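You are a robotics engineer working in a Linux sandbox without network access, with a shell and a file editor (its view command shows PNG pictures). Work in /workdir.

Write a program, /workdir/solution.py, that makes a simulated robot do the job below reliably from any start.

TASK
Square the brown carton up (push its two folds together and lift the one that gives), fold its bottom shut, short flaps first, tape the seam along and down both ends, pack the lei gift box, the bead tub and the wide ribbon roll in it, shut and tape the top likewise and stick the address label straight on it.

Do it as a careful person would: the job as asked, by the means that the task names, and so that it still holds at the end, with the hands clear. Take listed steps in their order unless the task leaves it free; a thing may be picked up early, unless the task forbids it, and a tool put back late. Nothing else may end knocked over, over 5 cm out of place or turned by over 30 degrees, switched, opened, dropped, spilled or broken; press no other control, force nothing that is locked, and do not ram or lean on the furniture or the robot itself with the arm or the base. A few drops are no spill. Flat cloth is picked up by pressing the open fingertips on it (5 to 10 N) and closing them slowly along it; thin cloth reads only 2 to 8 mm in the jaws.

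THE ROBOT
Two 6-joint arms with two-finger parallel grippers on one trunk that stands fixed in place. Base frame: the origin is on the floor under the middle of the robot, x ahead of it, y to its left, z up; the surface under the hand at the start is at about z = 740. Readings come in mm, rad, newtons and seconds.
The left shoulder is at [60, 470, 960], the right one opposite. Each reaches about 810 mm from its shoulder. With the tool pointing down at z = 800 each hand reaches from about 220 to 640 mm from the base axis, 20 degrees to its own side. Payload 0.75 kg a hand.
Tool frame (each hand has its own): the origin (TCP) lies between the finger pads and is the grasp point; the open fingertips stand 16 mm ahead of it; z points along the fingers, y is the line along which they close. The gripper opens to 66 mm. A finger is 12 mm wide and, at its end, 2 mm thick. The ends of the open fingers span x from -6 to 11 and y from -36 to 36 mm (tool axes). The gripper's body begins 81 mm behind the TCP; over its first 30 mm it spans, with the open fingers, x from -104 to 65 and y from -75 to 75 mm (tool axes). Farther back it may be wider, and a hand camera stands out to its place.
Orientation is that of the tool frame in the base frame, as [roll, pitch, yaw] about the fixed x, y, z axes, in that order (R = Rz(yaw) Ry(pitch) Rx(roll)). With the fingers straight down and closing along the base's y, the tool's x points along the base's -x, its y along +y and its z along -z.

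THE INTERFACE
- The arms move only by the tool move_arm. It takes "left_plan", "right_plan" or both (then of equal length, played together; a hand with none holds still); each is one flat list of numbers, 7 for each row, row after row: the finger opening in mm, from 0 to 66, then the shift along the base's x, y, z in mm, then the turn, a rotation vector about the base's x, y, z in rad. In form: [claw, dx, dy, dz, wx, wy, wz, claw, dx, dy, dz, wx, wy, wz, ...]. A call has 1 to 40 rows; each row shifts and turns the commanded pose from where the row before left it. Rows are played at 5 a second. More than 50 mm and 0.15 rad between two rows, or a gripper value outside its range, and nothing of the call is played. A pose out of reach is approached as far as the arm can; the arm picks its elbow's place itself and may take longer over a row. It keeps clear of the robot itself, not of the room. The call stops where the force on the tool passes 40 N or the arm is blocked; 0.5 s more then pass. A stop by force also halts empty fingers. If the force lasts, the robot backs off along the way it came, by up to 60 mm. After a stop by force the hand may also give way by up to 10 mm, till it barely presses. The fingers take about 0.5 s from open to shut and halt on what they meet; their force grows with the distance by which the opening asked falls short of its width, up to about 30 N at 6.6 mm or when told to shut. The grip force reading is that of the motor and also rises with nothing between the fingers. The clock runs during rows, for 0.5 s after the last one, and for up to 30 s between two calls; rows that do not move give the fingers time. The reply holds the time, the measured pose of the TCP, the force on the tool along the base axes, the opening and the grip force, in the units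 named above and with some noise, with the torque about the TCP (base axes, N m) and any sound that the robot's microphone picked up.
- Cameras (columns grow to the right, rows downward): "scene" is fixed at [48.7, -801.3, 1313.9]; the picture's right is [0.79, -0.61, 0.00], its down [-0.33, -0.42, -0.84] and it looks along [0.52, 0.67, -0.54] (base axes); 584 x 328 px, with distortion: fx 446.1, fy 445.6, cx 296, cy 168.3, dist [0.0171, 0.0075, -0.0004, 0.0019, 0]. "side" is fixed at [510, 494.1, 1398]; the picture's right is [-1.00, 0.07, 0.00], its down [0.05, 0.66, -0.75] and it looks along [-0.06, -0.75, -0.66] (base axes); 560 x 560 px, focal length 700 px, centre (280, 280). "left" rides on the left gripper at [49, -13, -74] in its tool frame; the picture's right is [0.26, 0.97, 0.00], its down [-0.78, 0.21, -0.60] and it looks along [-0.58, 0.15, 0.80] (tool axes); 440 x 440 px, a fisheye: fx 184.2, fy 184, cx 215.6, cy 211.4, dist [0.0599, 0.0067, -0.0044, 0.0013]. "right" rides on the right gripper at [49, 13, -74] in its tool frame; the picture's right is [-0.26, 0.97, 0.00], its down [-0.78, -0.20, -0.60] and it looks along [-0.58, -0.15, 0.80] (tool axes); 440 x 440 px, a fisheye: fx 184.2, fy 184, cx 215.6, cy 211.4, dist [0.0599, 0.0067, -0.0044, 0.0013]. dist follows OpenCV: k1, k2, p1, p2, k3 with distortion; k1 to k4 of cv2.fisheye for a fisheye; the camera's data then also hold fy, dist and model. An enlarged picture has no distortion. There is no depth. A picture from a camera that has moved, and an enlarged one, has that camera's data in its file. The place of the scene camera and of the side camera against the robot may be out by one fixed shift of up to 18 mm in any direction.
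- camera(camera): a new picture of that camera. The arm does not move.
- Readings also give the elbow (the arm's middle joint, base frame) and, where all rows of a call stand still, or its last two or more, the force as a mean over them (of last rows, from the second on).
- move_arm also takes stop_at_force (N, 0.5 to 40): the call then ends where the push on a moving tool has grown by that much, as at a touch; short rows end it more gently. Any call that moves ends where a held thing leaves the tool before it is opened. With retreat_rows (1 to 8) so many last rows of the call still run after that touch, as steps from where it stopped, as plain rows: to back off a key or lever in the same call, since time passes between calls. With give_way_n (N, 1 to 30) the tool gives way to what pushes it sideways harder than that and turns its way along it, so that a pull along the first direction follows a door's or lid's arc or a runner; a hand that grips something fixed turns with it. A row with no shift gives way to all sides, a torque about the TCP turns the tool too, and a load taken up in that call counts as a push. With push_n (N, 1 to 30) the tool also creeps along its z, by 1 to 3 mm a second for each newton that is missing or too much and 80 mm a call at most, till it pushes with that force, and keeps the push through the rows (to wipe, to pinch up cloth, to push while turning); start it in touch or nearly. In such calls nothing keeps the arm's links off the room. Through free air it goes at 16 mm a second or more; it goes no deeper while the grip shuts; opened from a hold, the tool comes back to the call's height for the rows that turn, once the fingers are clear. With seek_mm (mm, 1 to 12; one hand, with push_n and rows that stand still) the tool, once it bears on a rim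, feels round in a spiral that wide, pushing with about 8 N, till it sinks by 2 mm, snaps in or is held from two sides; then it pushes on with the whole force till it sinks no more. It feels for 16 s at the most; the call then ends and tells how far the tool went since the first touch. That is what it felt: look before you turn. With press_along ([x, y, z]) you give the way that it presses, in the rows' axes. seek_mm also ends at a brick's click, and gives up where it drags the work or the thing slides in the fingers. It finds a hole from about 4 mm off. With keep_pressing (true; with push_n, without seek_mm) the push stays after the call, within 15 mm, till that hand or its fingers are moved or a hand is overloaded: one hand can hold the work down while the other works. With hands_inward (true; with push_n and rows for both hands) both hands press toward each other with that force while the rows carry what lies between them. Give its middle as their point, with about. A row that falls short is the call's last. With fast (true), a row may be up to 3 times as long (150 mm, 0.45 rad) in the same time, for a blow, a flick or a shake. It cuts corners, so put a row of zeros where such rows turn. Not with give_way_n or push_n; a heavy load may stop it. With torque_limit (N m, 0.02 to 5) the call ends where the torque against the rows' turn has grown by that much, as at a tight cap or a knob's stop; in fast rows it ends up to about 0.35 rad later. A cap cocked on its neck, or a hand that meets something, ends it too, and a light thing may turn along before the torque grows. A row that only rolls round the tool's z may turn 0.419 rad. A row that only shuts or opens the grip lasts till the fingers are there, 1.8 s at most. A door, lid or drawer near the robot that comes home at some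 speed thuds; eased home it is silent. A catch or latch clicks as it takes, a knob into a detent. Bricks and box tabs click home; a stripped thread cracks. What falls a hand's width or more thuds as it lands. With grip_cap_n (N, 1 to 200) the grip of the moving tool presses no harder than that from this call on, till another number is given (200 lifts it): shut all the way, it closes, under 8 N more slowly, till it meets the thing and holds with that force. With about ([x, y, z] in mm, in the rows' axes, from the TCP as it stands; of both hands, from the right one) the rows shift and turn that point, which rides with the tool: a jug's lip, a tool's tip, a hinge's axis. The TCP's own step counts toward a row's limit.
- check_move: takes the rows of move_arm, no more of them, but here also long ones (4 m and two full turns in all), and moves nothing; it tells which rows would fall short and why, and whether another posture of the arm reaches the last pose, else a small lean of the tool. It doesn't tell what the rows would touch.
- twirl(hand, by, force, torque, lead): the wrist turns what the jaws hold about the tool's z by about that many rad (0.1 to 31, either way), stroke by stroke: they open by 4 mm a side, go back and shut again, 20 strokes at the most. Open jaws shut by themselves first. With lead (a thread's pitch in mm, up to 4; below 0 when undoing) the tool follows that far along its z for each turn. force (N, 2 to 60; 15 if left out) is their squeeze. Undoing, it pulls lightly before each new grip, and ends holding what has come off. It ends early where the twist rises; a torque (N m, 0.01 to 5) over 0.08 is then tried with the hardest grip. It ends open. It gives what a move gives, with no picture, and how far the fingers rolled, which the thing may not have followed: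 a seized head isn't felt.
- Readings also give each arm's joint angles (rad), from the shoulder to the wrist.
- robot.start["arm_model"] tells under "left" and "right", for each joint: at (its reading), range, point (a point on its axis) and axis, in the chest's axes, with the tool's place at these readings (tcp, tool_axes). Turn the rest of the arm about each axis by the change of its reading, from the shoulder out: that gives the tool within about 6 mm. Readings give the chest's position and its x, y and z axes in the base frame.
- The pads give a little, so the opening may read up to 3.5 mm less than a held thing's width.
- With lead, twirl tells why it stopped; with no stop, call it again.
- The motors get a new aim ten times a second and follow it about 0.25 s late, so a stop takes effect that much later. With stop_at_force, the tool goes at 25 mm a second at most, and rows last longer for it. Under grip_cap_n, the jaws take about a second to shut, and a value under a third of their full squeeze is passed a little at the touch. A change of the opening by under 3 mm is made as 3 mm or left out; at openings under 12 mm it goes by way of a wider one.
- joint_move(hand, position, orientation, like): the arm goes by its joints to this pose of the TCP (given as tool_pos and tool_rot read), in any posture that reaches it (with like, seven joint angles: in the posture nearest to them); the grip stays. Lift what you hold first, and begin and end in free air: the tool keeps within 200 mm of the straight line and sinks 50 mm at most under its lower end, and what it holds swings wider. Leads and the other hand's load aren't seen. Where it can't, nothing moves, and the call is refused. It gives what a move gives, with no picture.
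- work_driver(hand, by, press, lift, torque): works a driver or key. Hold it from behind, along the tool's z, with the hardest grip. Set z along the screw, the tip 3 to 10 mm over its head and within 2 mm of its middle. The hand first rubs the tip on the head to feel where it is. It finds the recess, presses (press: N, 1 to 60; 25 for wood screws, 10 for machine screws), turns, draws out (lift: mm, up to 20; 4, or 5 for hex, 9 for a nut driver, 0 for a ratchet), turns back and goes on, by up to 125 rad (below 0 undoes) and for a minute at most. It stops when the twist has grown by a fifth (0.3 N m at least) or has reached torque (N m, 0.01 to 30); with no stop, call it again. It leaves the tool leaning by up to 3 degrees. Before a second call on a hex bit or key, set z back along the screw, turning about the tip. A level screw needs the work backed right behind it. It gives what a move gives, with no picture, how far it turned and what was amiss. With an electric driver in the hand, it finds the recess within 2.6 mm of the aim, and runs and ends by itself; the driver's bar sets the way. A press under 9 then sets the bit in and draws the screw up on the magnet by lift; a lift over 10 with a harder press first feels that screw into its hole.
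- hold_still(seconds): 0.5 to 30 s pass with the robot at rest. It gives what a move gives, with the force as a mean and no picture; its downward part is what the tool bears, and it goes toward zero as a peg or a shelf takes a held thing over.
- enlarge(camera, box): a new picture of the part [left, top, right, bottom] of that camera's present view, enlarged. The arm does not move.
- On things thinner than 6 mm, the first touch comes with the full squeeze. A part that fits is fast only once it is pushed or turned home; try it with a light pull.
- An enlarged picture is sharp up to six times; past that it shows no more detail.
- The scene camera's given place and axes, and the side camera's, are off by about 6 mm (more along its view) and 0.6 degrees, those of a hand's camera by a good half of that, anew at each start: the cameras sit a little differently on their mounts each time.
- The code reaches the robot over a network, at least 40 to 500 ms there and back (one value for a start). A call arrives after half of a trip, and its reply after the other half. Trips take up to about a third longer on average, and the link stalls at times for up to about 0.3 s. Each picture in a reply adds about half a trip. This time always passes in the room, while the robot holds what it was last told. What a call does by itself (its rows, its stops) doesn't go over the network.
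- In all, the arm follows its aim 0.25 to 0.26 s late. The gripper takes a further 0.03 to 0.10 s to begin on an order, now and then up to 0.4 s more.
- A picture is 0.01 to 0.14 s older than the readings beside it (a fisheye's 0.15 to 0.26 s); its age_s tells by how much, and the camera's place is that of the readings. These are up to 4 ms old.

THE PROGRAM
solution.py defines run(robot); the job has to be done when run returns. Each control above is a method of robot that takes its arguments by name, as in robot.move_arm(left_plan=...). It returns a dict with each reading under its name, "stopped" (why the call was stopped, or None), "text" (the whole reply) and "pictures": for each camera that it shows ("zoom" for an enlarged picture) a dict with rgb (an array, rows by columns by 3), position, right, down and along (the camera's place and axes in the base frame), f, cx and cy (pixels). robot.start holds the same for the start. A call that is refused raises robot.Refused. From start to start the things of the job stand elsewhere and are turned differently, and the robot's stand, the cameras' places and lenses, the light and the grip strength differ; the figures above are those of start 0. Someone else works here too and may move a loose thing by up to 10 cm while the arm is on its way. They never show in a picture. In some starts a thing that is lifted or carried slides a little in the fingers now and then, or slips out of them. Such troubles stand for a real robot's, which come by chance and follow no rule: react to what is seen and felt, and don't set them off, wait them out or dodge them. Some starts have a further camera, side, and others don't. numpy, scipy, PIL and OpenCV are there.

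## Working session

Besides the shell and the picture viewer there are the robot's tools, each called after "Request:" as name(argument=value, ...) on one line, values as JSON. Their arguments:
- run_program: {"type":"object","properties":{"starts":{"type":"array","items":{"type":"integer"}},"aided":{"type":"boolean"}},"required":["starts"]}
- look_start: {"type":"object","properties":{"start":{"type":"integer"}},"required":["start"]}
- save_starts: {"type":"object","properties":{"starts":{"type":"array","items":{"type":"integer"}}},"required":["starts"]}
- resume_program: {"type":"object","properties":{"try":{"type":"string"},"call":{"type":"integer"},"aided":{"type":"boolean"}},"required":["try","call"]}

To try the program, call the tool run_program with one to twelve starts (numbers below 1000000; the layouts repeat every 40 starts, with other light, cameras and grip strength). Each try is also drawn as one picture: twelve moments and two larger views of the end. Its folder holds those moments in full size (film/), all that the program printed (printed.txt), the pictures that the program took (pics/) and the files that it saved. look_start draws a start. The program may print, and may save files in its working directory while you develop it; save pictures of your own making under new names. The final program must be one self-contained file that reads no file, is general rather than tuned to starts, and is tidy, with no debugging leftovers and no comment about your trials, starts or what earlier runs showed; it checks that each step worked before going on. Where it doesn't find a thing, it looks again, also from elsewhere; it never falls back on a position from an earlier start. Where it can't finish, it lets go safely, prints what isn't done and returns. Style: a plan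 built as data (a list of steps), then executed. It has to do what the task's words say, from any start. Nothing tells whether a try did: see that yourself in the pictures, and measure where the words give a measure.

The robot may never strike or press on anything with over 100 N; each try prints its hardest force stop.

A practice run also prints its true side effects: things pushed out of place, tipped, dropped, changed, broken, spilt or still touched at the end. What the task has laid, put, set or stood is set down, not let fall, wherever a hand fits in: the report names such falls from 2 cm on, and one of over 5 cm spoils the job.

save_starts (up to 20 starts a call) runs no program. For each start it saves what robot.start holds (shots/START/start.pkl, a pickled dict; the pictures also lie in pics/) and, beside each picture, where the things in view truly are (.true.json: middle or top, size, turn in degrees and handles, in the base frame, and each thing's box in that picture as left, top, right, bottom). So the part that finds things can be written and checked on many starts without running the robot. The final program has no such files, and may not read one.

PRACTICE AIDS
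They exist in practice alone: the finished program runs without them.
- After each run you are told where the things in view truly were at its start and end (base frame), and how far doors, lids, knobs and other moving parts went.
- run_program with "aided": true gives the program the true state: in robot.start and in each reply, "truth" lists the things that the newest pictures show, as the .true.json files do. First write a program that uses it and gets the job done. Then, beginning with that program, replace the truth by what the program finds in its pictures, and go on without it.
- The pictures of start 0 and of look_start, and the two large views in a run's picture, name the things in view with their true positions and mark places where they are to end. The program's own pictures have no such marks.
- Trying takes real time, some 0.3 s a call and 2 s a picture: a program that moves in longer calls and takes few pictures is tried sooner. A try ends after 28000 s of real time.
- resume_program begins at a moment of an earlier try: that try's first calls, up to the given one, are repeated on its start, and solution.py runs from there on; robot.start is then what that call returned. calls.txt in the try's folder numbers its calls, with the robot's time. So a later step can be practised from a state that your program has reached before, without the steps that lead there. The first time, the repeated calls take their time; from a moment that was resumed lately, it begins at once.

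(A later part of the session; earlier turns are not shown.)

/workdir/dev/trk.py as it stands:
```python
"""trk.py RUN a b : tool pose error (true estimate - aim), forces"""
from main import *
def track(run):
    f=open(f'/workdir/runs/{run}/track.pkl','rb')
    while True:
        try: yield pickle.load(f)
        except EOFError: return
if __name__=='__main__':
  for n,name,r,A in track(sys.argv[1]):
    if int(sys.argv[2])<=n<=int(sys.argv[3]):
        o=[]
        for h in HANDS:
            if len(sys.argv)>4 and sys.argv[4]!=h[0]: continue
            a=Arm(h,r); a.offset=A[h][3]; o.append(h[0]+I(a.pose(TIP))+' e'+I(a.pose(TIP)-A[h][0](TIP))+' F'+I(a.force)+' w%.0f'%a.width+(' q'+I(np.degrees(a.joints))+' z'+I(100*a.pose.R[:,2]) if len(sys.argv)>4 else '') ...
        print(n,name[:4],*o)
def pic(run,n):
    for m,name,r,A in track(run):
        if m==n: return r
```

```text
truly, parts that move: brown carton left bottom flap turns from 90 (shut) to 0 (open) degrees: 0 at the start, 0 to 150.1 on the way, 90 at the end; brown carton front bottom flap turns from 90 (shut) to 0 (open) degrees: 0 at the start, -5.6 to 90.4 on the way, 90.2 at the end; brown carton left wall turns from 90 (shut) to 0 (open) degrees: 2 at the start, 2 to 126.9 on the way, 88.3 at the end; brown carton back bottom flap turns from 90 (shut) to 0 (open) degrees: 0 at the start, -10.8 to 90.4 on the way, 90.2 at the end; brown carton left top flap turns from 90 (shut) to 0 (open) degrees: 0 at the start, -4.9 to 3.2 on the way, 1.5 at the end; brown carton front top flap turns from 90 (shut) to 0 (open) degrees: 0 at the start, -19.9 to 7.9 on the way, -7.4 at the end; brown carton back wall turns from 90 (shut) to 0 (open) degrees: 178 at the start, 53.1 to 178 on the way, 91.7 at the end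; brown carton right bottom flap turns from 90 (shut) to 0 (open) degrees: -0 at the start, -0 to 154 on the way, 90.3 at the end

start 70: the program ran to its end; ended at 2256 s after 966 calls; force stops 0; side effects: order carton front top is still touched; picture: runs/124_start70/film.png
truly, at the start (base frame, mm): lei gift box middle [435.0, 68.0, 763.0], turned -166.0 degrees; brown carton inside top [423.0, -182.0, 818.0], turned -106.0 degrees; bead tub middle [460.0, 150.0, 767.0], turned -168.0 degrees; wide ribbon roll middle [380.0, 133.0, 764.0], turned -178.0 degrees; address label middle [611.0, 129.0, 815.0], turned -67.0 degrees; brown carton front bottom flap middle [381.0, -170.0, 742.0], turned to 0.0 degrees (shut 90.0, open 0.0); brown carton left bottom flap middle [394.0, -137.0, 748.0], turned to 0.0 degrees (shut 90.0, open 0.0); brown carton left wall middle [476.0, -160.0, 748.0], turned to 2.0 degrees (shut 90.0, open 0.0); brown carton back bottom flap middle [340.0, -314.0, 751.0], turned to 0.0 degrees (shut 90.0, open 0.0); brown carton back wall middle [425.0, -338.0, 751.0], turned to 178.0 degrees (shut 90.0, open 0.0); brown carton front top flap middle [552.0, -218.0, 742.0], turned to 0.0 degrees (shut 90.0, open 0.0); brown carton left top flap middle [558.0, -183.0, 748.0], turned to 0.0 degrees (shut 90.0, open 0.0); brown carton right bottom flap middle [334.0, -349.0, 744.0], turned to -0.0 degrees (shut 90.0, open 0.0); brown carton right wall middle [415.0, -372.0, 744.0], turned to 2.0 degrees (shut 90.0, open 0.0); order tray middle [426.0, 107.0, 746.0], turned -168.0 degrees; brown carton back top flap middle [511.0, -362.0, 751.0], turned to 0.0 degrees (shut 90.0, open 0.0)
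truly, at the end (base frame, mm): brown carton middle [432.0, -114.0, 798.0], turned -28.0 degrees; lei gift box middle [408.0, -185.0, 768.0], turned 43.0 degrees; brown carton inside top [397.0, -180.0, 751.0], turned -28.0 degrees; bead tub middle [376.0, -202.0, 808.0], turned 27.0 degrees; wide ribbon roll middle [347.0, -151.0, 776.0], turned -138.0 degrees; address label middle [611.0, 129.0, 815.0], turned -67.0 degrees; brown carton left top flap middle [327.0, -148.0, 853.0], turned to 72.7 degrees (shut 90.0, open 0.0); brown carton front top flap middle [426.0, -125.0, 886.0], turned to 12.8 degrees (shut 90.0, open 0.0); brown carton left wall middle [296.0, -128.0, 795.0], turned to 90.9 degrees (shut 90.0, open 0.0); brown carton left bottom flap middle [330.0, -145.0, 748.0], turned to 89.7 degrees (shut 90.0, open 0.0); brown carton back top flap middle [353.0, -255.0, 881.0], turned to -7.1 degrees (shut 90.0, open 0.0); brown carton front bottom flap middle [415.0, -146.0, 746.0], turned to 90.0 degrees (shut 90.0, open 0.0); brown carton right top flap middle [459.0, -217.0, 848.0], turned to 81.5 degrees (shut 90.0, open 0.0); brown carton back wall middle [357.0, -248.0, 792.0], turned to 89.1 degrees (shut 90.0, open 0.0); brown carton back bottom flap middle [376.0, -213.0, 743.0], turned to 90.0 degrees (shut 90.0, open 0.0); brown carton right bottom flap middle [461.0, -214.0, 748.0], turned to 89.7 degrees (shut 90.0, open 0.0)
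truly, parts that move: brown carton front bottom flap turns from 90 (shut) to 0 (open) degrees: 0 at the start, -3.4 to 90.4 on the way, 90 at the end; brown carton left bottom flap turns from 90 (shut) to 0 (open) degrees: 0 at the start, 0 to 157 on the way, 89.7 at the end; brown carton left wall turns from 90 (shut) to 0 (open) degrees: 2 at the start, 2 to 129.7 on the way, 90.9 at the end; brown carton back bottom flap turns from 90 (shut) to 0 (open) degrees: 0 at the start, -8.3 to 90.4 on the way, 90 at the end; brown carton back wall turns from 90 (shut) to 0 (open) degrees: 178 at the start, 50.3 to 178 on the way, 89.1 at the end; brown carton front top flap turns from 90 (shut) to 0 (open) degrees: 0 at the start, -89.5 to 15.9 on the way, 12.8 at the end; brown carton left top flap turns from 90 (shut) to 0 (open) degrees: 0 at the start, 0 to 120.7 on the way, 72.7 at the end; brown carton right bottom flap turns from 90 (shut) to 0 (open) degrees: -0 at the start, -0 to 155.7 on the way, 89.7 at the end

start 62: the program ran to its end; ended at 1871 s after 890 calls; force stops 0; side effects: none; picture: runs/124_start62/film.png
truly, at the start (base frame, mm): lei gift box middle [386.0, 71.0, 763.0], turned -173.0 degrees; brown carton inside top [343.0, -165.0, 818.0], turned -74.0 degrees; bead tub middle [422.0, 149.0, 767.0], turned -175.0 degrees; wide ribbon roll middle [340.0, 142.0, 764.0], turned 175.0 degrees; address label middle [560.0, 62.0, 815.0], turned -70.0 degrees; brown carton front bottom flap middle [300.0, -177.0, 742.0], turned to 0.0 degrees (shut 90.0, open 0.0); brown carton left wall middle [376.0, -120.0, 748.0], turned to 2.0 degrees (shut 90.0, open 0.0); brown carton left bottom flap middle [295.0, -142.0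, 748.0], turned to 0.0 degrees (shut 90.0, open 0.0); brown carton back wall middle [426.0, -298.0, 751.0], turned to 178.0 degrees (shut 90.0, open 0.0); brown carton back bottom flap middle [340.0, -322.0, 751.0], turned to 0.0 degrees (shut 90.0, open 0.0); brown carton front top flap middle [471.0, -130.0, 742.0], turned to 0.0 degrees (shut 90.0, open 0.0); brown carton left top flap middle [458.0, -97.0, 748.0], turned to 0.0 degrees (shut 90.0, open 0.0); brown carton right wall middle [435.0, -332.0, 744.0], turned to 2.0 degrees (shut 90.0, open 0.0); brown carton right bottom flap middle [353.0, -355.0, 744.0], turned to -0.0 degrees (shut 90.0, open 0.0); brown carton back top flap middle [511.0, -274.0, 751.0], turned to 0.0 degrees (shut 90.0, open 0.0); brown carton right top flap middle [517.0, -309.0, 744.0], turned to -0.0 degrees (shut 90.0, open 0.0)
truly, at the end (base frame, mm): brown carton middle [427.0, -130.0, 792.0], turned -50.0 degrees; lei gift box middle [367.0, -183.0, 762.0], turned -140.0 degrees; brown carton inside top [368.0, -179.0, 748.0], turned -50.0 degrees; bead tub middle [347.0, -201.0, 804.0], turned 165.0 degrees; wide ribbon roll middle [392.0, -163.0, 801.0], turned 155.0 degrees; address label middle [392.0, -152.0, 845.0], turned -141.0 degrees; red tape gun middle [424.0, -512.0, 769.0], turned 8.0 degrees; brown carton right top flap middle [415.0, -237.0, 837.0], turned to 92.5 degrees (shut 90.0, open 0.0); brown carton right wall middle [440.0, -266.0, 792.0], turned to 89.2 degrees (shut 90.0, open 0.0); brown carton back top flap middle [340.0, -206.0, 843.0], turned to 90.4 degrees (shut 90.0, open 0.0); brown carton back wall middle [310.0, -230.0, 792.0], turned to 90.8 degrees (shut 90.0, open 0.0); order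 tray middle [383.0, 111.0, 746.0], turned -175.0 degrees; brown carton right bottom flap middle [415.0, -237.0, 746.0], turned to 90.2 degrees (shut 90.0, open 0.0); brown carton front top flap middle [398.0, -155.0, 843.0], turned to 90.4 degrees (shut 90.0, open 0.0); brown carton back bottom flap middle [340.0, -206.0, 742.0], turned to 90.0 degrees (shut 90.0, open 0.0); brown carton left top flap middle [322.0, -123.0, 838.0], turned to 91.9 degrees (shut 90.0, open 0.0)
truly, parts that move: brown carton front bottom flap turns from 90 (shut) to 0 (open) degrees: 0 at the start, -5.2 to 90.4 on the way, 90 at the end; brown carton left wall turns from 90 (shut) to 0 (open) degrees: 2 at the start, 2 to 131.7 on the way, 89.2 at the end; brown carton left bottom flap turns from 90 (shut) to 0 (open) degrees: 0 at the start, 0 to 154 on the way, 89.7 at the end; brown carton back wall turns from 90 (shut) to 0 (open) degrees: 178 at the start, 48.3 to 178 on the way, 90.8 at the end; brown carton back bottom flap turns from 90 (shut) to 0 (open) degrees: 0 at the start, -7.4 to 90.6 on the way, 90 at the end; brown carton front top flap turns from 90 (shut) to 0 (open) degrees: 0 at the start, -88.7 to 90.5 on the way, 90.4 at the end; brown carton left top flap turns from 90 (shut) to 0 (open) degrees: 0 at the start, 0 to 155.9 on the way, 91.9 at the end; brown carton right wall turns from 90 (shut) to 0 (open) degrees: 2 at the start, 2 to 131.7 on the way, 89.2 at the end

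start 59: the program ran to its end; ended at 1954 s after 963 calls; force stops 0; side effects: none; picture: runs/124_start59/film.png
truly, at the start (base frame, mm): brown carton middle [438.0, -157.0, 742.0], turned -106.0 degrees; lei gift box middle [405.0, 110.0, 763.0], turned -103.0 degrees; brown carton inside top [395.0, -145.0, 818.0], turned -106.0 degrees; bead tub middle [343.0, 169.0, 767.0], turned -105.0 degrees; wide ribbon roll middle [322.0, 90.0, 764.0], turned -115.0 degrees; address label middle [546.0, 106.0, 815.0], turned -53.0 degrees; order tray middle [366.0, 120.0, 746.0], turned -105.0 degrees; brown carton front bottom flap middle [353.0, -132.0, 742.0], turned to 0.0 degrees (shut 90.0, open 0.0); brown carton left bottom flap middle [366.0, -100.0, 748.0], turned to 0.0 degrees (shut 90.0, open 0.0); brown carton back bottom flap middle [311.0, -276.0, 751.0], turned to 0.0 degrees (shut 90.0, open 0.0); brown carton right bottom flap middle [305.0, -311.0, 744.0], turned to -0.0 degrees (shut 90.0, open 0.0); brown carton left wall middle [448.0, -123.0, 748.0], turned to 2.0 degrees (shut 90.0, open 0.0); brown carton back wall middle [396.0, -301.0, 751.0], turned to 178.0 degrees (shut 90.0, open 0.0); brown carton right wall middle [387.0, -335.0, 744.0], turned to 2.0 degrees (shut 90.0, open 0.0); brown carton left top flap middle [530.0, -147.0, 748.0], turned to 0.0 degrees (shut 90.0, open 0.0); brown carton front top flap middle [524.0, -182.0, 742.0], turned to 0.0 degrees (shut 90.0, open 0.0)
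truly, at the end (base frame, mm): brown carton middle [413.0, -135.0, 792.0], turned -55.0 degrees; lei gift box middle [349.0, -193.0, 764.0], turned 41.0 degrees; brown carton inside top [350.0, -179.0, 748.0], turned -55.0 degrees; bead tub middle [325.0, -193.0, 805.0], turned 110.0 degrees; wide ribbon roll middle [371.0, -157.0, 802.0], turned -138.0 degrees; address label middle [380.0, -150.0, 845.0], turned -148.0 degrees; red tape gun middle [424.0, -508.0, 769.0], turned 4.0 degrees; brown carton right top flap middle [393.0, -241.0, 838.0], turned to 92.4 degrees (shut 90.0, open 0.0); brown carton right wall middle [416.0, -272.0, 792.0], turned to 88.8 degrees (shut 90.0, open 0.0); brown carton back top flap middle [320.0, -204.0, 843.0], turned to 90.2 degrees (shut 90.0, open 0.0); brown carton back wall middle [289.0, -226.0, 792.0], turned to 91.2 degrees (shut 90.0, open 0.0); order tray middle [366.0, 120.0, 746.0], turned -105.0 degrees; brown carton right bottom flap middle [393.0, -241.0, 745.0], turned to 89.7 degrees (shut 90.0, open 0.0); brown carton front top flap middle [382.0, -157.0, 843.0], turned to 90.5 degrees (shut 90.0, open 0.0); label feeder middle [567.0, 122.0, 777.0], turned -53.0 degrees; brown carton back bottom flap middle [320.0, -204.0, 742.0], turned to 90.0 degrees (shut 90.0, open 0.0)
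truly, parts that move: brown carton front bottom flap turns from 90 (shut) to 0 (open) degrees: 0 at the start, -5.7 to 90.5 on the way, 90 at the end; brown carton left bottom flap turns from 90 (shut) to 0 (open) degrees: 0 at the start, 0 to 155.1 on the way, 89.8 at the end; brown carton back bottom flap turns from 90 (shut) to 0 (open) degrees: 0 at the start, -11.4 to 90.5 on the way, 90 at the end; brown carton right bottom flap turns from 90 (shut) to 0 (open) degrees: -0 at the start, -0 to 156.5 on the way, 89.7 at the end; brown carton left wall turns from 90 (shut) to 0 (open) degrees: 2 at the start, 2 to 129.1 on the way, 88.8 at the end; brown carton back wall turns from 90 (shut) to 0 (open) degrees: 178 at the start, 50.9 to 178 on the way, 91.2 at the end; brown carton right wall turns from 90 (shut) to 0 (open) degrees: 2 at the start, 2 to 129.1 on the way, 88.8 at the end; brown carton left top flap turns from 90 (shut) to 0 (open) degrees: 0 at the start, 0 to 157 on the way, 93.9 at the end

start 56: the program ran to its end; ended at 2251 s after 925 calls; force stops 0; side effects: none; picture: runs/124_start56/film.png
truly, at the start (base frame, mm): brown carton middle [479.0, -87.0, 742.0], turned -92.0 degrees; lei gift box middle [495.0, 193.0, 763.0], turned -97.0 degrees; brown carton inside top [434.0, -86.0, 818.0], turned -92.0 degrees; bead tub middle [427.0, 246.0, 767.0], turned -99.0 degrees; wide ribbon roll middle [414.0, 165.0, 764.0], turned -109.0 degrees; address label middle [626.0, 151.0, 815.0], turned -99.0 degrees; brown carton left bottom flap middle [395.0, -49.0, 748.0], turned to 0.0 degrees (shut 90.0, open 0.0); brown carton front bottom flap middle [390.0, -84.0, 742.0], turned to 0.0 degrees (shut 90.0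, open 0.0); brown carton back bottom flap middle [386.0, -234.0, 751.0], turned to 0.0 degrees (shut 90.0, open 0.0); brown carton left wall middle [480.0, -52.0, 748.0], turned to 2.0 degrees (shut 90.0, open 0.0); brown carton right bottom flap middle [388.0, -269.0, 744.0], turned to -0.0 degrees (shut 90.0, open 0.0); brown carton back wall middle [474.0, -237.0, 751.0], turned to 178.0 degrees (shut 90.0, open 0.0); brown carton right wall middle [473.0, -272.0, 744.0], turned to 2.0 degrees (shut 90.0, open 0.0); brown carton left top flap middle [565.0, -54.0, 748.0], turned to 0.0 degrees (shut 90.0, open 0.0); brown carton front top flap middle [568.0, -90.0, 742.0], turned to 0.0 degrees (shut 90.0, open 0.0); brown carton back top flap middle [563.0, -240.0, 751.0], turned to 0.0 degrees (shut 90.0, open 0.0)
truly, at the end (base frame, mm): brown carton middle [439.0, -129.0, 792.0], turned -49.0 degrees; lei gift box middle [387.0, -182.0, 762.0], turned -138.0 degrees; brown carton inside top [381.0, -179.0, 748.0], turned -49.0 degrees; bead tub middle [360.0, -206.0, 804.0], turned 77.0 degrees; wide ribbon roll middle [405.0, -164.0, 801.0], turned 67.0 degrees; address label middle [408.0, -162.0, 845.0], turned -139.0 degrees; red tape gun middle [497.0, -444.0, 769.0], turned -3.0 degrees; brown carton right top flap middle [430.0, -238.0, 837.0], turned to 93.6 degrees (shut 90.0, open 0.0); order tray middle [455.0, 199.0, 746.0], turned -99.0 degrees; brown carton right wall middle [456.0, -266.0, 792.0], turned to 87.5 degrees (shut 90.0, open 0.0); brown carton back top flap middle [356.0, -209.0, 843.0], turned to 90.4 degrees (shut 90.0, open 0.0); brown carton back wall middle [327.0, -234.0, 792.0], turned to 92.5 degrees (shut 90.0, open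 0.0); brown carton front top flap middle [410.0, -154.0, 843.0], turned to 90.3 degrees (shut 90.0, open 0.0); brown carton back bottom flap middle [356.0, -209.0, 742.0], turned to 90.0 degrees (shut 90.0, open 0.0); brown carton left top flap middle [336.0, -125.0, 838.0], turned to 92.5 degrees (shut 90.0, open 0.0); label feeder middle [651.0, 146.0, 777.0], turned -99.0 degrees
truly, parts that move: brown carton left bottom flap turns from 90 (shut) to 0 (open) degrees: 0 at the start, 0 to 154.3 on the way, 89.7 at the end; brown carton front bottom flap turns from 90 (shut) to 0 (open) degrees: 0 at the start, -4.5 to 90.4 on the way, 90 at the end; brown carton back bottom flap turns from 90 (shut) to 0 (open) degrees: 0 at the start, -10.8 to 90.5 on the way, 90 at the end; brown carton left wall turns from 90 (shut) to 0 (open) degrees: 2 at the start, 2 to 130.1 on the way, 87.5 at the end; brown carton right bottom flap turns from 90 (shut) to 0 (open) degrees: -0 at the start, -0 to 156.1 on the way, 89.8 at the end; brown carton back wall turns from 90 (shut) to 0 (open) degrees: 178 at the start, 49.9 to 178 on the way, 92.5 at the end; brown carton right wall turns from 90 (shut) to 0 (open) degrees: 2 at the start, 2 to 130.1 on the way, 87.5 at the end; brown carton left top flap turns from 90 (shut) to 0 (open) degrees: 0 at the start, 0 to 155.1 on the way, 92.5 at the end

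start 52: the program ran to its end; ended at 2412 s after 1040 calls; force stops 0; side effects: none; picture: runs/124_start52/film.png
truly, at the start (base frame, mm): brown carton middle [455.0, -181.0, 742.0], turned -99.0 degrees; lei gift box middle [412.0, 113.0, 763.0], turned 87.0 degrees; brown carton inside top [411.0, -174.0, 818.0], turned -99.0 degrees; bead tub middle [483.0, 64.0, 767.0], turned 85.0 degrees; wide ribbon roll middle [491.0, 146.0, 764.0], turned 75.0 degrees; address label middle [634.0, 90.0, 815.0], turned -86.0 degrees; brown carton back wall middle [430.0, -329.0, 751.0], turned to 178.0 degrees (shut 90.0, open 0.0); order tray middle [452.0, 109.0, 746.0], turned 85.0 degrees; brown carton back top flap middle [518.0, -344.0, 751.0], turned to 0.0 degrees (shut 90.0, open 0.0); brown carton right wall middle [424.0, -364.0, 744.0], turned to 2.0 degrees (shut 90.0, open 0.0); brown carton back bottom flap middle [342.0, -314.0, 751.0], turned to 0.0 degrees (shut 90.0, open 0.0); brown carton right top flap middle [508.0, -378.0, 744.0], turned to -0.0 degrees (shut 90.0, open 0.0); brown carton left wall middle [460.0, -146.0, 748.0], turned to 2.0 degrees (shut 90.0, open 0.0); brown carton right bottom flap middle [340.0, -350.0, 744.0], turned to -0.0 degrees (shut 90.0, open 0.0); brown carton front top flap middle [542.0, -196.0, 742.0], turned to 0.0 degrees (shut 90.0, open 0.0); brown carton front bottom flap middle [367.0, -167.0, 742.0], turned to 0.0 degrees (shut 90.0, open 0.0)
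truly, at the end (base frame, mm): brown carton middle [444.0, -110.0, 792.0], turned -52.0 degrees; lei gift box middle [386.0, -155.0, 762.0], turned 38.0 degrees; brown carton inside top [383.0, -157.0, 748.0], turned -52.0 degrees; bead tub middle [365.0, -177.0, 804.0], turned -87.0 degrees; wide ribbon roll middle [410.0, -141.0, 801.0], turned 52.0 degrees; address label middle [411.0, -142.0, 845.0], turned -142.0 degrees; red tape gun middle [513.0, -552.0, 769.0], turned -22.0 degrees; brown carton right top flap middle [429.0, -217.0, 837.0], turned to 93.2 degrees (shut 90.0, open 0.0); brown carton right wall middle [453.0, -247.0, 792.0], turned to 88.6 degrees (shut 90.0, open 0.0); brown carton back top flap middle [355.0, -183.0, 843.0], turned to 90.4 degrees (shut 90.0, open 0.0); brown carton back wall middle [325.0, -207.0, 792.0], turned to 91.4 degrees (shut 90.0, open 0.0); order tray middle [452.0, 109.0, 746.0], turned 85.0 degrees; brown carton front top flap middle [414.0, -133.0, 843.0], turned to 90.3 degrees (shut 90.0, open 0.0); brown carton back bottom flap middle [355.0, -183.0, 742.0], turned to 90.0 degrees (shut 90.0, open 0.0); brown carton left top flap middle [340.0, -100.0, 838.0], turned to 91.7 degrees (shut 90.0, open 0.0); brown carton front bottom flap middle [414.0, -133.0, 742.0], turned to 90.0 degrees (shut 90.0, open 0.0)
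truly, parts that move: brown carton back wall turns from 90 (shut) to 0 (open) degrees: 178 at the start, 49.8 to 178 on the way, 91.4 at the end; brown carton back top flap turns from 90 (shut) to 0 (open) degrees: 0 at the start, -20.9 to 90.5 on the way, 90.4 at the end; brown carton right wall turns from 90 (shut) to 0 (open) degrees: 2 at the start, 2 to 130.2 on the way, 88.6 at the end; brown carton back bottom flap turns from 90 (shut) to 0 (open) degrees: 0 at the start, -11 to 90.4 on the way, 90 at the end; brown carton right top flap turns from 90 (shut) to 0 (open) degrees: -0 at the start, -0 to 154.8 on the way, 93.2 at the end; brown carton left wall turns from 90 (shut) to 0 (open) degrees: 2 at the start, 2 to 130.2 on the way, 88.6 at the end; brown carton right bottom flap turns from 90 (shut) to 0 (open) degrees: -0 at the start, -0 to 153.6 on the way, 89.7 at the end; brown carton front top flap turns from 90 (shut) to 0 (open) degrees: 0 at the start, -88.9 to 90.5 on the way, 90.3 at the end

start 53: the program ran to its end; ended at 3075 s after 1383 calls; force stops 0; side effects: none; picture: runs/124_start53/film.png
truly, at the start (base frame, mm): brown carton middle [448.0, -236.0, 742.0], turned -68.0 degrees; lei gift box middle [374.0, 113.0, 763.0], turned 94.0 degrees; brown carton inside top [407.0, -253.0, 818.0], turned -68.0 degrees; bead tub middle [450.0, 73.0, 767.0], turned 92.0 degrees; wide ribbon roll middle [447.0, 155.0, 764.0], turned 82.0 degrees; address label middle [562.0, -22.0, 815.0], turned -98.0 degrees; brown carton left bottom flap middle [356.0, -236.0, 748.0], turned to 0.0 degrees (shut 90.0, open 0.0); brown carton left wall middle [435.0, -203.0, 748.0], turned to 2.0 degrees (shut 90.0,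 open 0.0); brown carton front bottom flap middle [366.0, -270.0, 742.0], turned to 0.0 degrees (shut 90.0, open 0.0); brown carton left top flap middle [513.0, -171.0, 748.0], turned to 0.0 degrees (shut 90.0, open 0.0); brown carton front top flap middle [530.0, -202.0, 742.0], turned to 0.0 degrees (shut 90.0, open 0.0); brown carton back bottom flap middle [423.0, -408.0, 751.0], turned to 0.0 degrees (shut 90.0, open 0.0); brown carton back wall middle [505.0, -375.0, 751.0], turned to 178.0 degrees (shut 90.0, open 0.0); brown carton back top flap middle [587.0, -341.0, 751.0], turned to 0.0 degrees (shut 90.0, open 0.0); order tray middle [413.0, 114.0, 746.0], turned 92.0 degrees; label feeder middle [588.0, -25.0, 777.0], turned -98.0 degrees
truly, at the end (base frame, mm): brown carton middle [436.0, -98.0, 792.0], turned -45.0 degrees; lei gift box middle [383.0, -155.0, 762.0], turned 45.0 degrees; brown carton inside top [381.0, -152.0, 748.0], turned -45.0 degrees; wide ribbon roll middle [403.0, -135.0, 801.0], turned 21.0 degrees; address label middle [405.0, -131.0, 845.0], turned -135.0 degrees; brown carton right top flap middle [434.0, -207.0, 837.0], turned to 93.0 degrees (shut 90.0, open 0.0); red tape gun middle [513.0, -614.0, 769.0], turned -7.0 degrees; brown carton back top flap middle [357.0, -183.0, 843.0], turned to 90.4 degrees (shut 90.0, open 0.0); brown carton right wall middle [461.0, -233.0, 792.0], turned to 87.9 degrees (shut 90.0, open 0.0); order tray middle [414.0, 114.0, 746.0], turned 92.0 degrees; brown carton back wall middle [330.0, -209.0, 792.0], turned to 92.1 degrees (shut 90.0, open 0.0); brown carton front top flap middle [408.0, -125.0, 843.0], turned to 90.3 degrees (shut 90.0, open 0.0); brown carton back bottom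 flap middle [357.0, -183.0, 742.0], turned to 90.0 degrees (shut 90.0, open 0.0); brown carton left top flap middle [332.0, -100.0, 838.0], turned to 91.6 degrees (shut 90.0, open 0.0); brown carton front bottom flap middle [408.0, -125.0, 742.0], turned to 90.0 degrees (shut 90.0, open 0.0)
truly, parts that move: brown carton left bottom flap turns from 90 (shut) to 0 (open) degrees: 0 at the start, -1.4 to 154.6 on the way, 89.8 at the end; brown carton left wall turns from 90 (shut) to 0 (open) degrees: 2 at the start, 2 to 130.7 on the way, 87.9 at the end; brown carton front bottom flap turns from 90 (shut) to 0 (open) degrees: 0 at the start, -1.7 to 90.5 on the way, 90 at the end; brown carton left top flap turns from 90 (shut) to 0 (open) degrees: 0 at the start, 0 to 153.6 on the way, 91.6 at the end; brown carton front top flap turns from 90 (shut) to 0 (open) degrees: 0 at the start, -88.2 to 90.4 on the way, 90.3 at the end; brown carton back bottom flap turns from 90 (shut) to 0 (open) degrees: 0 at the start, -1.4 to 90.4 on the way, 90 at the end; brown carton back wall turns from 90 (shut) to 0 (open) degrees: 178 at the start, 49.3 to 178 on the way, 92.1 at the end; brown carton back top flap turns from 90 (shut) to 0 (open) degrees: 0 at the start, -22.2 to 90.5 on the way, 90.4 at the end
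```

```bash
cd /workdir; grep "TROUBLE\|STOP\|END\|ABORT\|GAVE\|CRASH" runs/124_*/log.txt | sed 's/runs.124_start//;s/.log.txt//' | cut -c1-190
```

```text
36:240 STOP stopped in row 31 (right hand): the held thing left the tool; the commanded pose is now the measured one
36:650 STOP stopped in row 11 (left hand): the held thing left the tool; the commanded pose is now the measured one
36:651 STOP stopped in row 3 (left hand): the held thing left the tool; the commanded pose is now the measured one
36:810 STOP stopped in row 1 (left hand): the arm was blocked (arm near the other arm); the commanded pose is now the meas
36:810 TROUBLE a move ended early: stopped in row 1 (left hand): the arm was blocked (arm near the other arm); the commanded pose is now the measured one ['tape:909', 'roll:867', 'move:212',
36:878 END t1833 18:33
37:151 TROUBLE the fingertips find no hold on the carton's lower layer ['square:441', 'prise:405'] 
37:273 STOP stopped in row 4 (left hand): the held thing left the tool; the commanded pose is now the measured one
37:274 STOP stopped in row 5 (right hand): the held thing left the tool; the commanded pose is now the measured one
37:290 TROUBLE the flap is not in the fingers ['fold_far_flap:592', 'bend:574', 'pinch:158'] 
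37:920 END t2084 18:36
38:145 STOP stopped in row 11 (right hand): the force on the tool passed its limit at 44 N (the readings are from after th
38:146 TROUBLE a move ended early: stopped in row 11 (right hand): the force on the tool passed its limit at 44 N (the readings are from after the stop); the commanded pose is now the measur
38:173 STOP stopped in row 9 (right hand): the force on the tool passed its limit at 42 N (the readings are from after the
38:174 TROUBLE a move ended early: stopped in row 9 (right hand): the force on the tool passed its limit at 42 N (the readings are from after the stop); the commanded pose is now the measure
38:300 STOP stopped in row 9 (right hand): the held thing left the tool; the commanded pose is now the measured one
38:908 END t1992 18:35
39:178 TROUBLE the carton has not opened ['square:447'] 
39:200 STOP stopped in row 6 (right hand): the held thing left the tool; the commanded pose is now the measured one
39:221 TROUBLE the flap is not in the fingers ['stand_on_end:502', 'bring:323', 'slide:296', 'pinch:158'] 
39:244 TROUBLE the flap is not in the fingers ['stand_on_end:502', 'bring:323', 'slide:296', 'pinch:158'] 
39:268 TROUBLE the flap is not in the fingers ['stand_on_end:502', 'bring:323', 'slide:296', 'pinch:158'] 
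39:293 TROUBLE the flap is not in the fingers ['stand_on_end:502', 'bring:323', 'slide:296', 'pinch:158'] 
39:315 TROUBLE the flap is not in the fingers ['stand_on_end:502', 'bring:323', 'slide:296', 'pinch:158'] 
39:338 TROUBLE the flap is not in the fingers ['stand_on_end:502', 'bring:323', 'slide:296', 'pinch:158'] 
39:362 TROUBLE the flap is not in the fingers ['stand_on_end:502', 'bring:323', 'slide:296', 'pinch:158'] 
39:363 ABORT
48:150 TROUBLE a move ended early: {'left': "row 1 (row 1: the arm would meet the robot's body; short by 38.0 mm and 0.0 rad)"} ['square:444', 'overbend:422', 'move:212', 'play:229'] 
48:170 TROUBLE a move ended early: {'left': "row 1 (row 1: the arm would meet the robot's body; short by 38.0 mm and 0.0 rad)"} ['square:444', 'overbend:422', 'move:212', 'play:229'] 
48:190 TROUBLE a move ended early: {'left': "row 1 (row 1: the arm would meet the robot's body; short by 38.0 mm and 0.0 rad)"} ['square:444', 'overbend:422', 'move:212', 'play:229'] 
48:296 STOP stopped in row 3 (left hand): the held thing left the tool; the commanded pose is now the measured one
48:297 STOP stopped in row 3 (right hand): the held thing left the tool; the commanded pose is now the measured one
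48:397 TROUBLE the gun has slid in the fingers ['tape:909', 'roll:872'] 
48:961 END t1928 18:33
52:244 STOP stopped in row 11 (right hand): the held thing left the tool; the commanded pose is now the measured one
52:313 STOP stopped in row 11 (right hand): the held thing left the tool; the commanded pose is now the measured one
52:318 TROUBLE the gun is not in the hand ['tape:903', 'take_gun:804', 'gun_in_hand:412'] 
52:722 STOP stopped in row 15 (left hand): the held thing left the tool; the commanded pose is now the measured one
52:783 STOP stopped in row 7 (right hand): the held thing left the tool; the commanded pose is now the measured one
52:784 TROUBLE a move ended early: stopped in row 7 (right hand): the held thing left the tool; the commanded pose is now the measured one ['tape:903', 'take_gun:802', 'move:212', 'play:221'
52:1040 END t2412 18:44
53:254 STOP stopped in row 10 (right hand): the held thing left the tool; the commanded pose is now the measured one
53:312 STOP stopped in row 16 (right hand): the held thing left the tool; the commanded pose is now the measured one
53:317 TROUBLE the gun is not in the hand ['tape:903', 'take_gun:804', 'gun_in_hand:412'] 
53:471 TROUBLE the tape has a gap ['tape:916'] 
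53:493 STOP stopped in row 5 (right hand): the held thing left the tool; the commanded pose is now the measured one
53:494 TROUBLE a move ended early: stopped in row 5 (right hand): the held thing left the tool; the commanded pose is now the measured one ['tape:903', 'take_gun:802', 'move:212', 'play:221'
53:622 TROUBLE the tape has a gap ['tape:916'] 
53:747 TROUBLE the tape has a gap ['tape:916'] 
53:998 STOP stopped in row 5 (left hand): the held thing left the tool; the commanded pose is now the measured one
53:999 TROUBLE a move ended early: stopped in row 5 (left hand): the held thing left the tool; the commanded pose is now the measured one ['pack:720', 'transfer:684', 'set_down:655', 'travel
53:1128 STOP stopped in row 11 (right hand): the held thing left the tool; the commanded pose is now the measured one
53:1294 STOP stopped in row 33 (right hand): the held thing left the tool; the commanded pose is now the measured one
53:1295 TROUBLE a move ended early: stopped in row 33 (right hand): the held thing left the tool; the commanded pose is now the measured one ['tape:914', 'lay_gun_down:814', 'travel:298', 'm
53:1383 END t3074 19:01
56:323 TROUBLE the gun has slid in the fingers ['tape:909', 'roll:872'] 
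56:694 STOP stopped in row 19 (left hand): the held thing left the tool; the commanded pose is now the measured one
56:860 STOP stopped in row 1 (left hand): the arm was blocked (hand on something outside); the commanded pose is now the m
56:860 TROUBLE a move ended early: stopped in row 1 (left hand): the arm was blocked (hand on something outside); the commanded pose is now the measured one ['tape:909', 'roll:867', 'move:21
56:925 END t2251 18:39
59:242 STOP stopped in row 31 (right hand): the held thing left the tool; the commanded pose is now the measured one
59:396 TROUBLE the gun has slid in the fingers ['tape:909', 'roll:872'] 
59:963 END t1954 18:34
60:240 STOP stopped in row 4 (left hand): the held thing left the tool; the commanded pose is now the measured one
60:241 STOP stopped in row 1 (right hand): the held thing left the tool; the commanded pose is now the measured one
60:454 TROUBLE a move ended early: {'left': "row 1 (row 1: the arm would meet the robot's body; short by 11.0 mm and 0.14 rad)"} ['turn_over:512', 'carry:490', 'move:212', 'play:229'] 
60:495 TROUBLE a move ended early: {'left': "row 1 (row 1: the arm would meet the robot's body; short by 10.0 mm and 0.14 rad)"} ['turn_over:512', 'carry:490', 'move:212', 'play:229'] 
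60:555 STOP stopped in row 5 (right hand): the force on the tool passed its limit at 46 N (the readings are from after the
60:556 TROUBLE a move ended early: stopped in row 5 (right hand): the force on the tool passed its limit at 46 N (the readings are from after the stop); the commanded pose is now the measure
60:573 STOP stopped in row 5 (right hand): the force on the tool passed its limit at 46 N (the readings are from after the
60:574 TROUBLE a move ended early: stopped in row 5 (right hand): the force on the tool passed its limit at 46 N (the readings are from after the stop); the commanded pose is now the measure
60:593 STOP stopped in row 1 (right hand): the force on the tool passed its limit at 46 N (the readings are from after the
60:594 TROUBLE a move ended early: stopped in row 1 (right hand): the force on the tool passed its limit at 46 N (the readings are from after the stop); the commanded pose is now the measure
60:611 STOP stopped in row 5 (right hand): the force on the tool passed its limit at 53 N (the readings are from after the
60:612 TROUBLE a move ended early: stopped in row 5 (right hand): the force on the tool passed its limit at 53 N (the readings are from after the stop); the commanded pose is now the measure
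60:629 TROUBLE the carton is not where it was ['spread_flaps:586', 'ready:330', 'bring:323', 'slide:294', 'approach:149'] 
60:645 STOP stopped in row 5 (right hand): the force on the tool passed its limit at 49 N (the readings are from after the
60:646 TROUBLE a move ended early: stopped in row 5 (right hand): the force on the tool passed its limit at 49 N (the readings are from after the stop); the commanded pose is now the measure
60:647 ABORT
62:252 STOP stopped in row 4 (left hand): the held thing left the tool; the commanded pose is now the measured one
62:890 END t1871 18:32
70:334 TROUBLE the gun has slid in the fingers ['tape:909', 'roll:872'] 
70:388 TROUBLE the gun has slid in the fingers ['tape:909', 'roll:872'] 
70:506 TROUBLE the gun has slid in the fingers ['tape:909', 'roll:872'] 
70:824 TROUBLE a flap has not stayed folded ['fold_far_flap:594', 'check_flaps:154'] 
70:854 STOP stopped in row 17 (left hand): the arm was blocked; the commanded pose is now the measured one
70:855 TROUBLE a move ended early: stopped in row 17 (left hand): the arm was blocked; the commanded pose is now the measured one ['fold_far_flap:592', 'bend:575', 'move:212', 'play:221', 'a
70:893 TROUBLE a flap has not stayed folded ['fold_far_flap:594', 'check_flaps:154'] 
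70:932 TROUBLE a flap has not stayed folded ['fold_far_flap:594', 'check_flaps:154'] 
70:964 STOP stopped in row 17 (left hand): the arm was blocked; the commanded pose is now the measured one
70:965 TROUBLE a move ended early: stopped in row 17 (left hand): the arm was blocked; the commanded pose is now the measured one ['fold_far_flap:592', 'bend:575', 'move:212', 'play:221', 'a
70:966 ABORT
```

```bash
cd /workdir && for x in "48 397" "56 323" "59 396" "70 334" "70 388" "70 506"; do set -- $x; echo "## $1"; awk -v n=$2 '$1>=n-48&&$1<=n' runs/124_start$1/log.txt | grep "roll\|held\|width" | awk '/held/{h=$3; if(!r) print "   hang",$3; next} {r=/roll/; print $1,$3,$4,$5,$6,h; h=""}' | tail -9; done
```

```text
## 48
376 (139,12) (-1,-1,-3) (0,0,0) (0,7,0) (132,34,137)
379 (125,12) (2,3,4) (1,1,0) (0,7,0) (135,32,138)
382 (125,30) (1,9,11) (1,2,1) (-2,7,0) (143,24,134)
385 (125,30) (-3,3,5) (1,3,4) (-3,7,0) (140,15,135)
388 (125,44) (0,15,6) (1,1,2) (0,7,0) (147,9,129)
391 (125,44) (-2,20,5) (1,1,2) (0,7,0) (150,2,122)
394 (125,44) (-1,29,0) (1,0,2) (1,7,0) (153,0,116)
397 (125,44) (0,35,4) (1,1,2) (2,7,0) (158,-4,110)
397 the gun has slid 
## 56
302 (139,12) (5,4,3) (0,0,0) (0,7,0) (137,33,142)
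305 (125,12) (4,-1,3) (1,2,1) (0,7,0) (137,31,142)
308 (125,30) (0,8,6) (1,2,2) (-4,7,0) (142,23,138)
311 (125,30) (-2,8,11) (1,2,2) (-4,7,0) (142,10,137)
314 (125,30) (-1,12,4) (1,2,2) (-2,7,0) (144,6,134)
317 (125,30) (0,22,3) (1,2,2) (-1,7,0) (152,2,126)
320 (125,44) (0,26,3) (1,3,2) (-1,7,0) (153,1,124)
323 (125,44) (19,50,-16) (1,4,3) (-1,7,0) (171,5,101)
323 the gun has slid 
## 59
366 (30,64) (-1,15,0) (2,-1,0) (-2,7,2) (153,50,122)
369 (30,64) (-2,15,1) (1,-2,0) (-2,7,2) (154,50,122)
372 (30,64) (1,18,-1) (1,-2,0) (-2,7,2) (154,50,119)
384 (-20,64) (5,23,0) (1,-2,0) (-2,7,2) (155,49,118)
387 (-20,64) (0,20,1) (5,0,0) (-2,7,2) (157,49,117)
390 (-20,64) (0,27,0) (6,-2,0) (-2,7,2) (161,49,113)
393 (-20,64) (-2,27,0) (6,-2,0) (-2,7,2) (161,47,113)
396 (-65,64) (-1,53,0) (6,-2,0) (-2,7,2) (174,44,96)
396 the gun has slid 
## 70
308 22.0    
   hang (139,30,138)
   hang (138,33,133)
322 (139,12) (-2,3,-2) (0,0,0) (0,7,0) (138,33,133)
325 (125,12) (3,1,3) (0,1,2) (0,7,0) (139,29,134)
328 (125,30) (-1,8,8) (0,1,1) (-3,7,0) (142,20,132)
331 (125,30) (0,24,6) (0,3,1) (-3,7,0) (155,10,117)
334 (125,30) (0,53,2) (0,2,1) (-2,7,0) (171,1,91)
334 the gun has slid 
## 70
   hang (143,34,132)
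   hang (140,34,130)
373 (139,12) (-2,-2,-1) (0,0,0) (0,7,0) (140,34,130)
376 (125,12) (0,1,8) (0,0,1) (0,7,0) (140,29,133)
379 (125,30) (-1,6,5) (0,2,3) (0,7,0) (147,22,127)
382 (125,44) (-1,12,5) (0,2,2) (1,7,0) (151,16,122)
385 (125,44) (0,30,5) (0,1,2) (1,7,0) (162,7,108)
388 (125,44) (-1,39,5) (0,1,1) (1,7,0) (166,-1,98)
388 the gun has slid 
## 70
478 (-133,40) (-2,-1,1) (5,2,2) (2,7,3) (138,35,131)
488 (-125,40) (9,11,16) (3,1,3) (2,7,3) (140,51,119)
491 (-125,40) (-1,1,0) (3,2,3) (-7,7,3) (141,53,117)
494 (-125,4) (-1,13,14) (3,1,2) (-6,7,3) (144,58,114)
497 (-125,4) (-7,15,-50) (3,1,9) (-5,7,3) (154,32,115)
500 (-125,4) (-1,39,37) (3,-2,-10) (3,7,3) (161,50,97)
503 (-125,4) (12,70,7) (3,0,5) (3,7,3) (172,58,61)
506 (-131,4) (1,6,-3) (3,0,7) (-9,7,3) (173,60,54)
506 the gun has slid 
```

```bash
cd /workdir && cat tmp/t12.py tmp/t22.py | head -70; python3 tmp/t12.py 124 | cut -c1-260
```

```text
import sys,glob; sys.path.insert(0,'/workdir/dev')
from trk import *
def V(s): return np.array([float(x) for x in s.strip('()').split(',')])
def tapings(run):
    d=f'/workdir/runs/{run}'; TR={n:(r,A) for n,name,r,A in track(run)}; out=[]; box=None; cur=None
    for l in open(d+'/log.txt'):
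        w=l.split()
        if len(w)<3 or not w[0].isdigit(): continue
        n=int(w[0])
        if w[1]=='spot' and w[2]=='bring': c=V(w[3]); box=Frame((*c[:2],0),rot_z(c[2]))
        if w[1]=='width': cur=None
        if w[1]=='held':
            held=V(w[2]); r,A=TR[n-1]; a=Arm('right',r); a.offset=A['right'][3]
            if cur is None: cur=dict(run=run,n=n,F=r['right_finger_force'],h0=held,S=[]); out.append(cur)
        if w[1]=='roll':
            T=pickle.load(open(f'{d}/f{n:04d}.pkl','rb'))['T'].get('red tape gun')
            P=box.inverse()@a.pose; cur['S'].append(dict(n=n,at=tuple(V(w[2])),h=P(cur['h0'])[1],r=P(held)[1],held=held,P=P,T=T,box=box,w=a.width,F=box.inverse().way(a.force)))
    return out
if __name__=='__main__':
    ALL=[t for run in sys.argv[1:] for d in sorted(glob.glob(f'/workdir/runs/{run}_*')) for t in tapings(os.path.basename(d)) if t['S']]
    pickle.dump(ALL,open('/workdir/tmp/tapings.pkl','wb'))
    for t in sorted(ALL,key=lambda t:t['F']):
        last={s['at']:s for s in t['S']}
        print(t['run'][2:3],t['run'][9:],t['n'],'F%.0f'%t['F'],'n%d'%len(t['S']),' '.join('%d/%d'%(round(s['h']-s['r']),round(s['r'])) for k,s in last.items() if k in[(125,12),(125,44),(93,64),(30,64),(-20,64),(-103,64),(-133,40),(-125,40),(-125,4)]))
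    print(ALL[0]['S'][0]['T'])
import sys; sys.path.insert(0,'/workdir/tmp')
from t12 import *
for run in sys.argv[1:]:
  for d in sorted(glob.glob(f'/workdir/runs/{run}_*')):
    L=[l.split() for l in open(d+'/log.txt')]; tp=[(int(w[0]),V(w[2])) for w in L if len(w)==3 and w[1]=='tape']
    for t in tapings(os.path.basename(d)):
        S=[s for s in t['S'] if s['at'][0]==-125]
        if len(S)!=2 or S[0]['P'](S[0]['held'])[2]<870: continue
        res=next((v for n,v in tp if n>S[-1]['n']),None); o=[]
        for s in S:
            TT=pickle.load(open(f"{d}/f{s['n']:04d}.pkl",'rb'))['T']; T=s['T']; b=s['box'].inverse()
            W=[TT[k] for k in('brown carton left wall','brown carton right wall') if k in TT]; w=min(W,key=lambda w:b(w['centre'])[0]); C=TT['brown carton']
            yaw=s['box'].yaw+wrap(C['yaw']-s['box'].yaw,180); F=Frame(w['centre'],rot_z(yaw)).inverse()
            c,h=F(T['centre']),F(T['handles'][0]); x=unit(c-h); ang=np.arctan2(17,94.5); y=unit(np.cross((0,-1,0),x)); gx=np.cos(ang)*x-np.sin(ang)*y; gy=np.sin(ang)*x+np.cos(ang)*y
            o+=[I(c+141.5*gx-50.5*gy),'wall',I(b(w['centre'])),'yaw%.0f'%(yaw-s['box'].yaw),'t%d'%C['tilt'],'a%.0f'%w['now'],'el%.0f'%np.degrees(np.arcsin(-gx[2])),'gt%d'%T['tilt'],'|']
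        print(d[-11:].replace('_start',' '),t['n'],*o,res is not None and I(res[14:17]))
4 36 307 F21 n21 -3/6 0/6 -4/4 -1/8 -4/9 -3/11 -3/6 1/2 2/2
4 36 719 F21 n21 0/3 5/3 1/4 1/7 2/3 3/4 4/4 20/3 38/-30
4 48 826 F26 n17 -1/5 1/6 -2/7 -3/12 -1/6 2/3 0/7 0/6 0/7
4 48 367 F26 n8 -1/3 35/-28
4 48 428 F26 n18 0/4 1/7 -5/7 -1/11 -1/5 0/8 0/6 4/2 3/3
4 56 292 F27 n8 0/7 53/-43
4 56 354 F27 n18 -1/4 1/7 -2/8 -1/7 -2/7 0/5 0/8 3/5 2/3
4 56 769 F27 n22 2/0 1/5 2/4 4/3 3/3 2/5 5/8 35/1 60/-55
4 38 371 F28 n17 -1/9 0/7 -2/9 -2/11 0/9 1/5 2/5 6/3 5/4
4 38 757 F29 n21 -7/4 -4/9 -7/4 -4/8 -6/12 -3/8 -2/7 -3/7 0/7
4 62 746 F30 n18 2/3 1/5 5/4 2/7 2/4 0/9 -1/4 -1/6 1/6
4 62 339 F30 n20 2/3 3/4 2/4 1/6 0/6 1/7 2/6 -1/9 1/7
4 70 363 F30 n6 -3/7 40/-31
4 70 312 F31 n5 3/6
4 70 418 F31 n22 -4/7 1/5 -6/9 -3/10 -4/10 -4/10 -3/7 9/5 69/-64
4 59 315 F32 n22 5/7 6/0 7/2 18/-10 27/-20
4 60 326 F32 n17 -1/7 -1/5 -1/4 -1/10 -1/8 1/7 -1/7 1/3 3/4
4 52 817 F32 n44 -17/5 -13/20 -16/7 -9/15 -8/13 -5/8 -5/7 -13/5 -13/17
4 53 529 F32 n18 2/3 3/3 6/2 4/3 4/3 3/3 1/7 6/1 5/3
4 53 1203 F32 n21 4/2 3/6 3/5 6/1 6/3 3/6 3/8 4/7 14/3
4 37 783 F32 n19 1/4 6/0 -1/3 -1/9 -1/9 1/7 -1/7 1/6 4/1
4 53 378 F32 n18 2/4 -1/8 9/1 3/4 1/5 1/5 1/5 6/2 5/1
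4 53 770 F32 n17 0/5 3/3 1/10 -2/8 -2/10 -2/10 1/4 4/3 5/4
4 59 813 F33 n19 4/4 3/4 2/7 1/7 0/8 1/6 0/5 0/5 2/3
4 52 365 F33 n17 -3/8 1/7 -1/2 -1/9 -1/8 -2/10 -1/7 -1/5 -2/8
4 37 363 F33 n18 -1/7 1/6 -3/5 -2/10 -2/10 -1/8 2/5 1/6 5/2
4 53 645 F33 n21 1/6 1/6 9/6 5/2 4/4 1/7 2/6 5/2 31/-22
4 59 427 F33 n17 4/5 6/-1 1/8 1/5 1/8 1/5 1/6 5/3 5/2
{'name': 'red tape gun', 'centre': [585.0, -359.0, 907.0], 'size': [307.0, 125.0, 58.0], 'yaw': 137.0, 'tilt': 90, 'foot_top_z': [773.0, 1041.0], 'handles': [[636.0, -407.0, 971.0]]}
```

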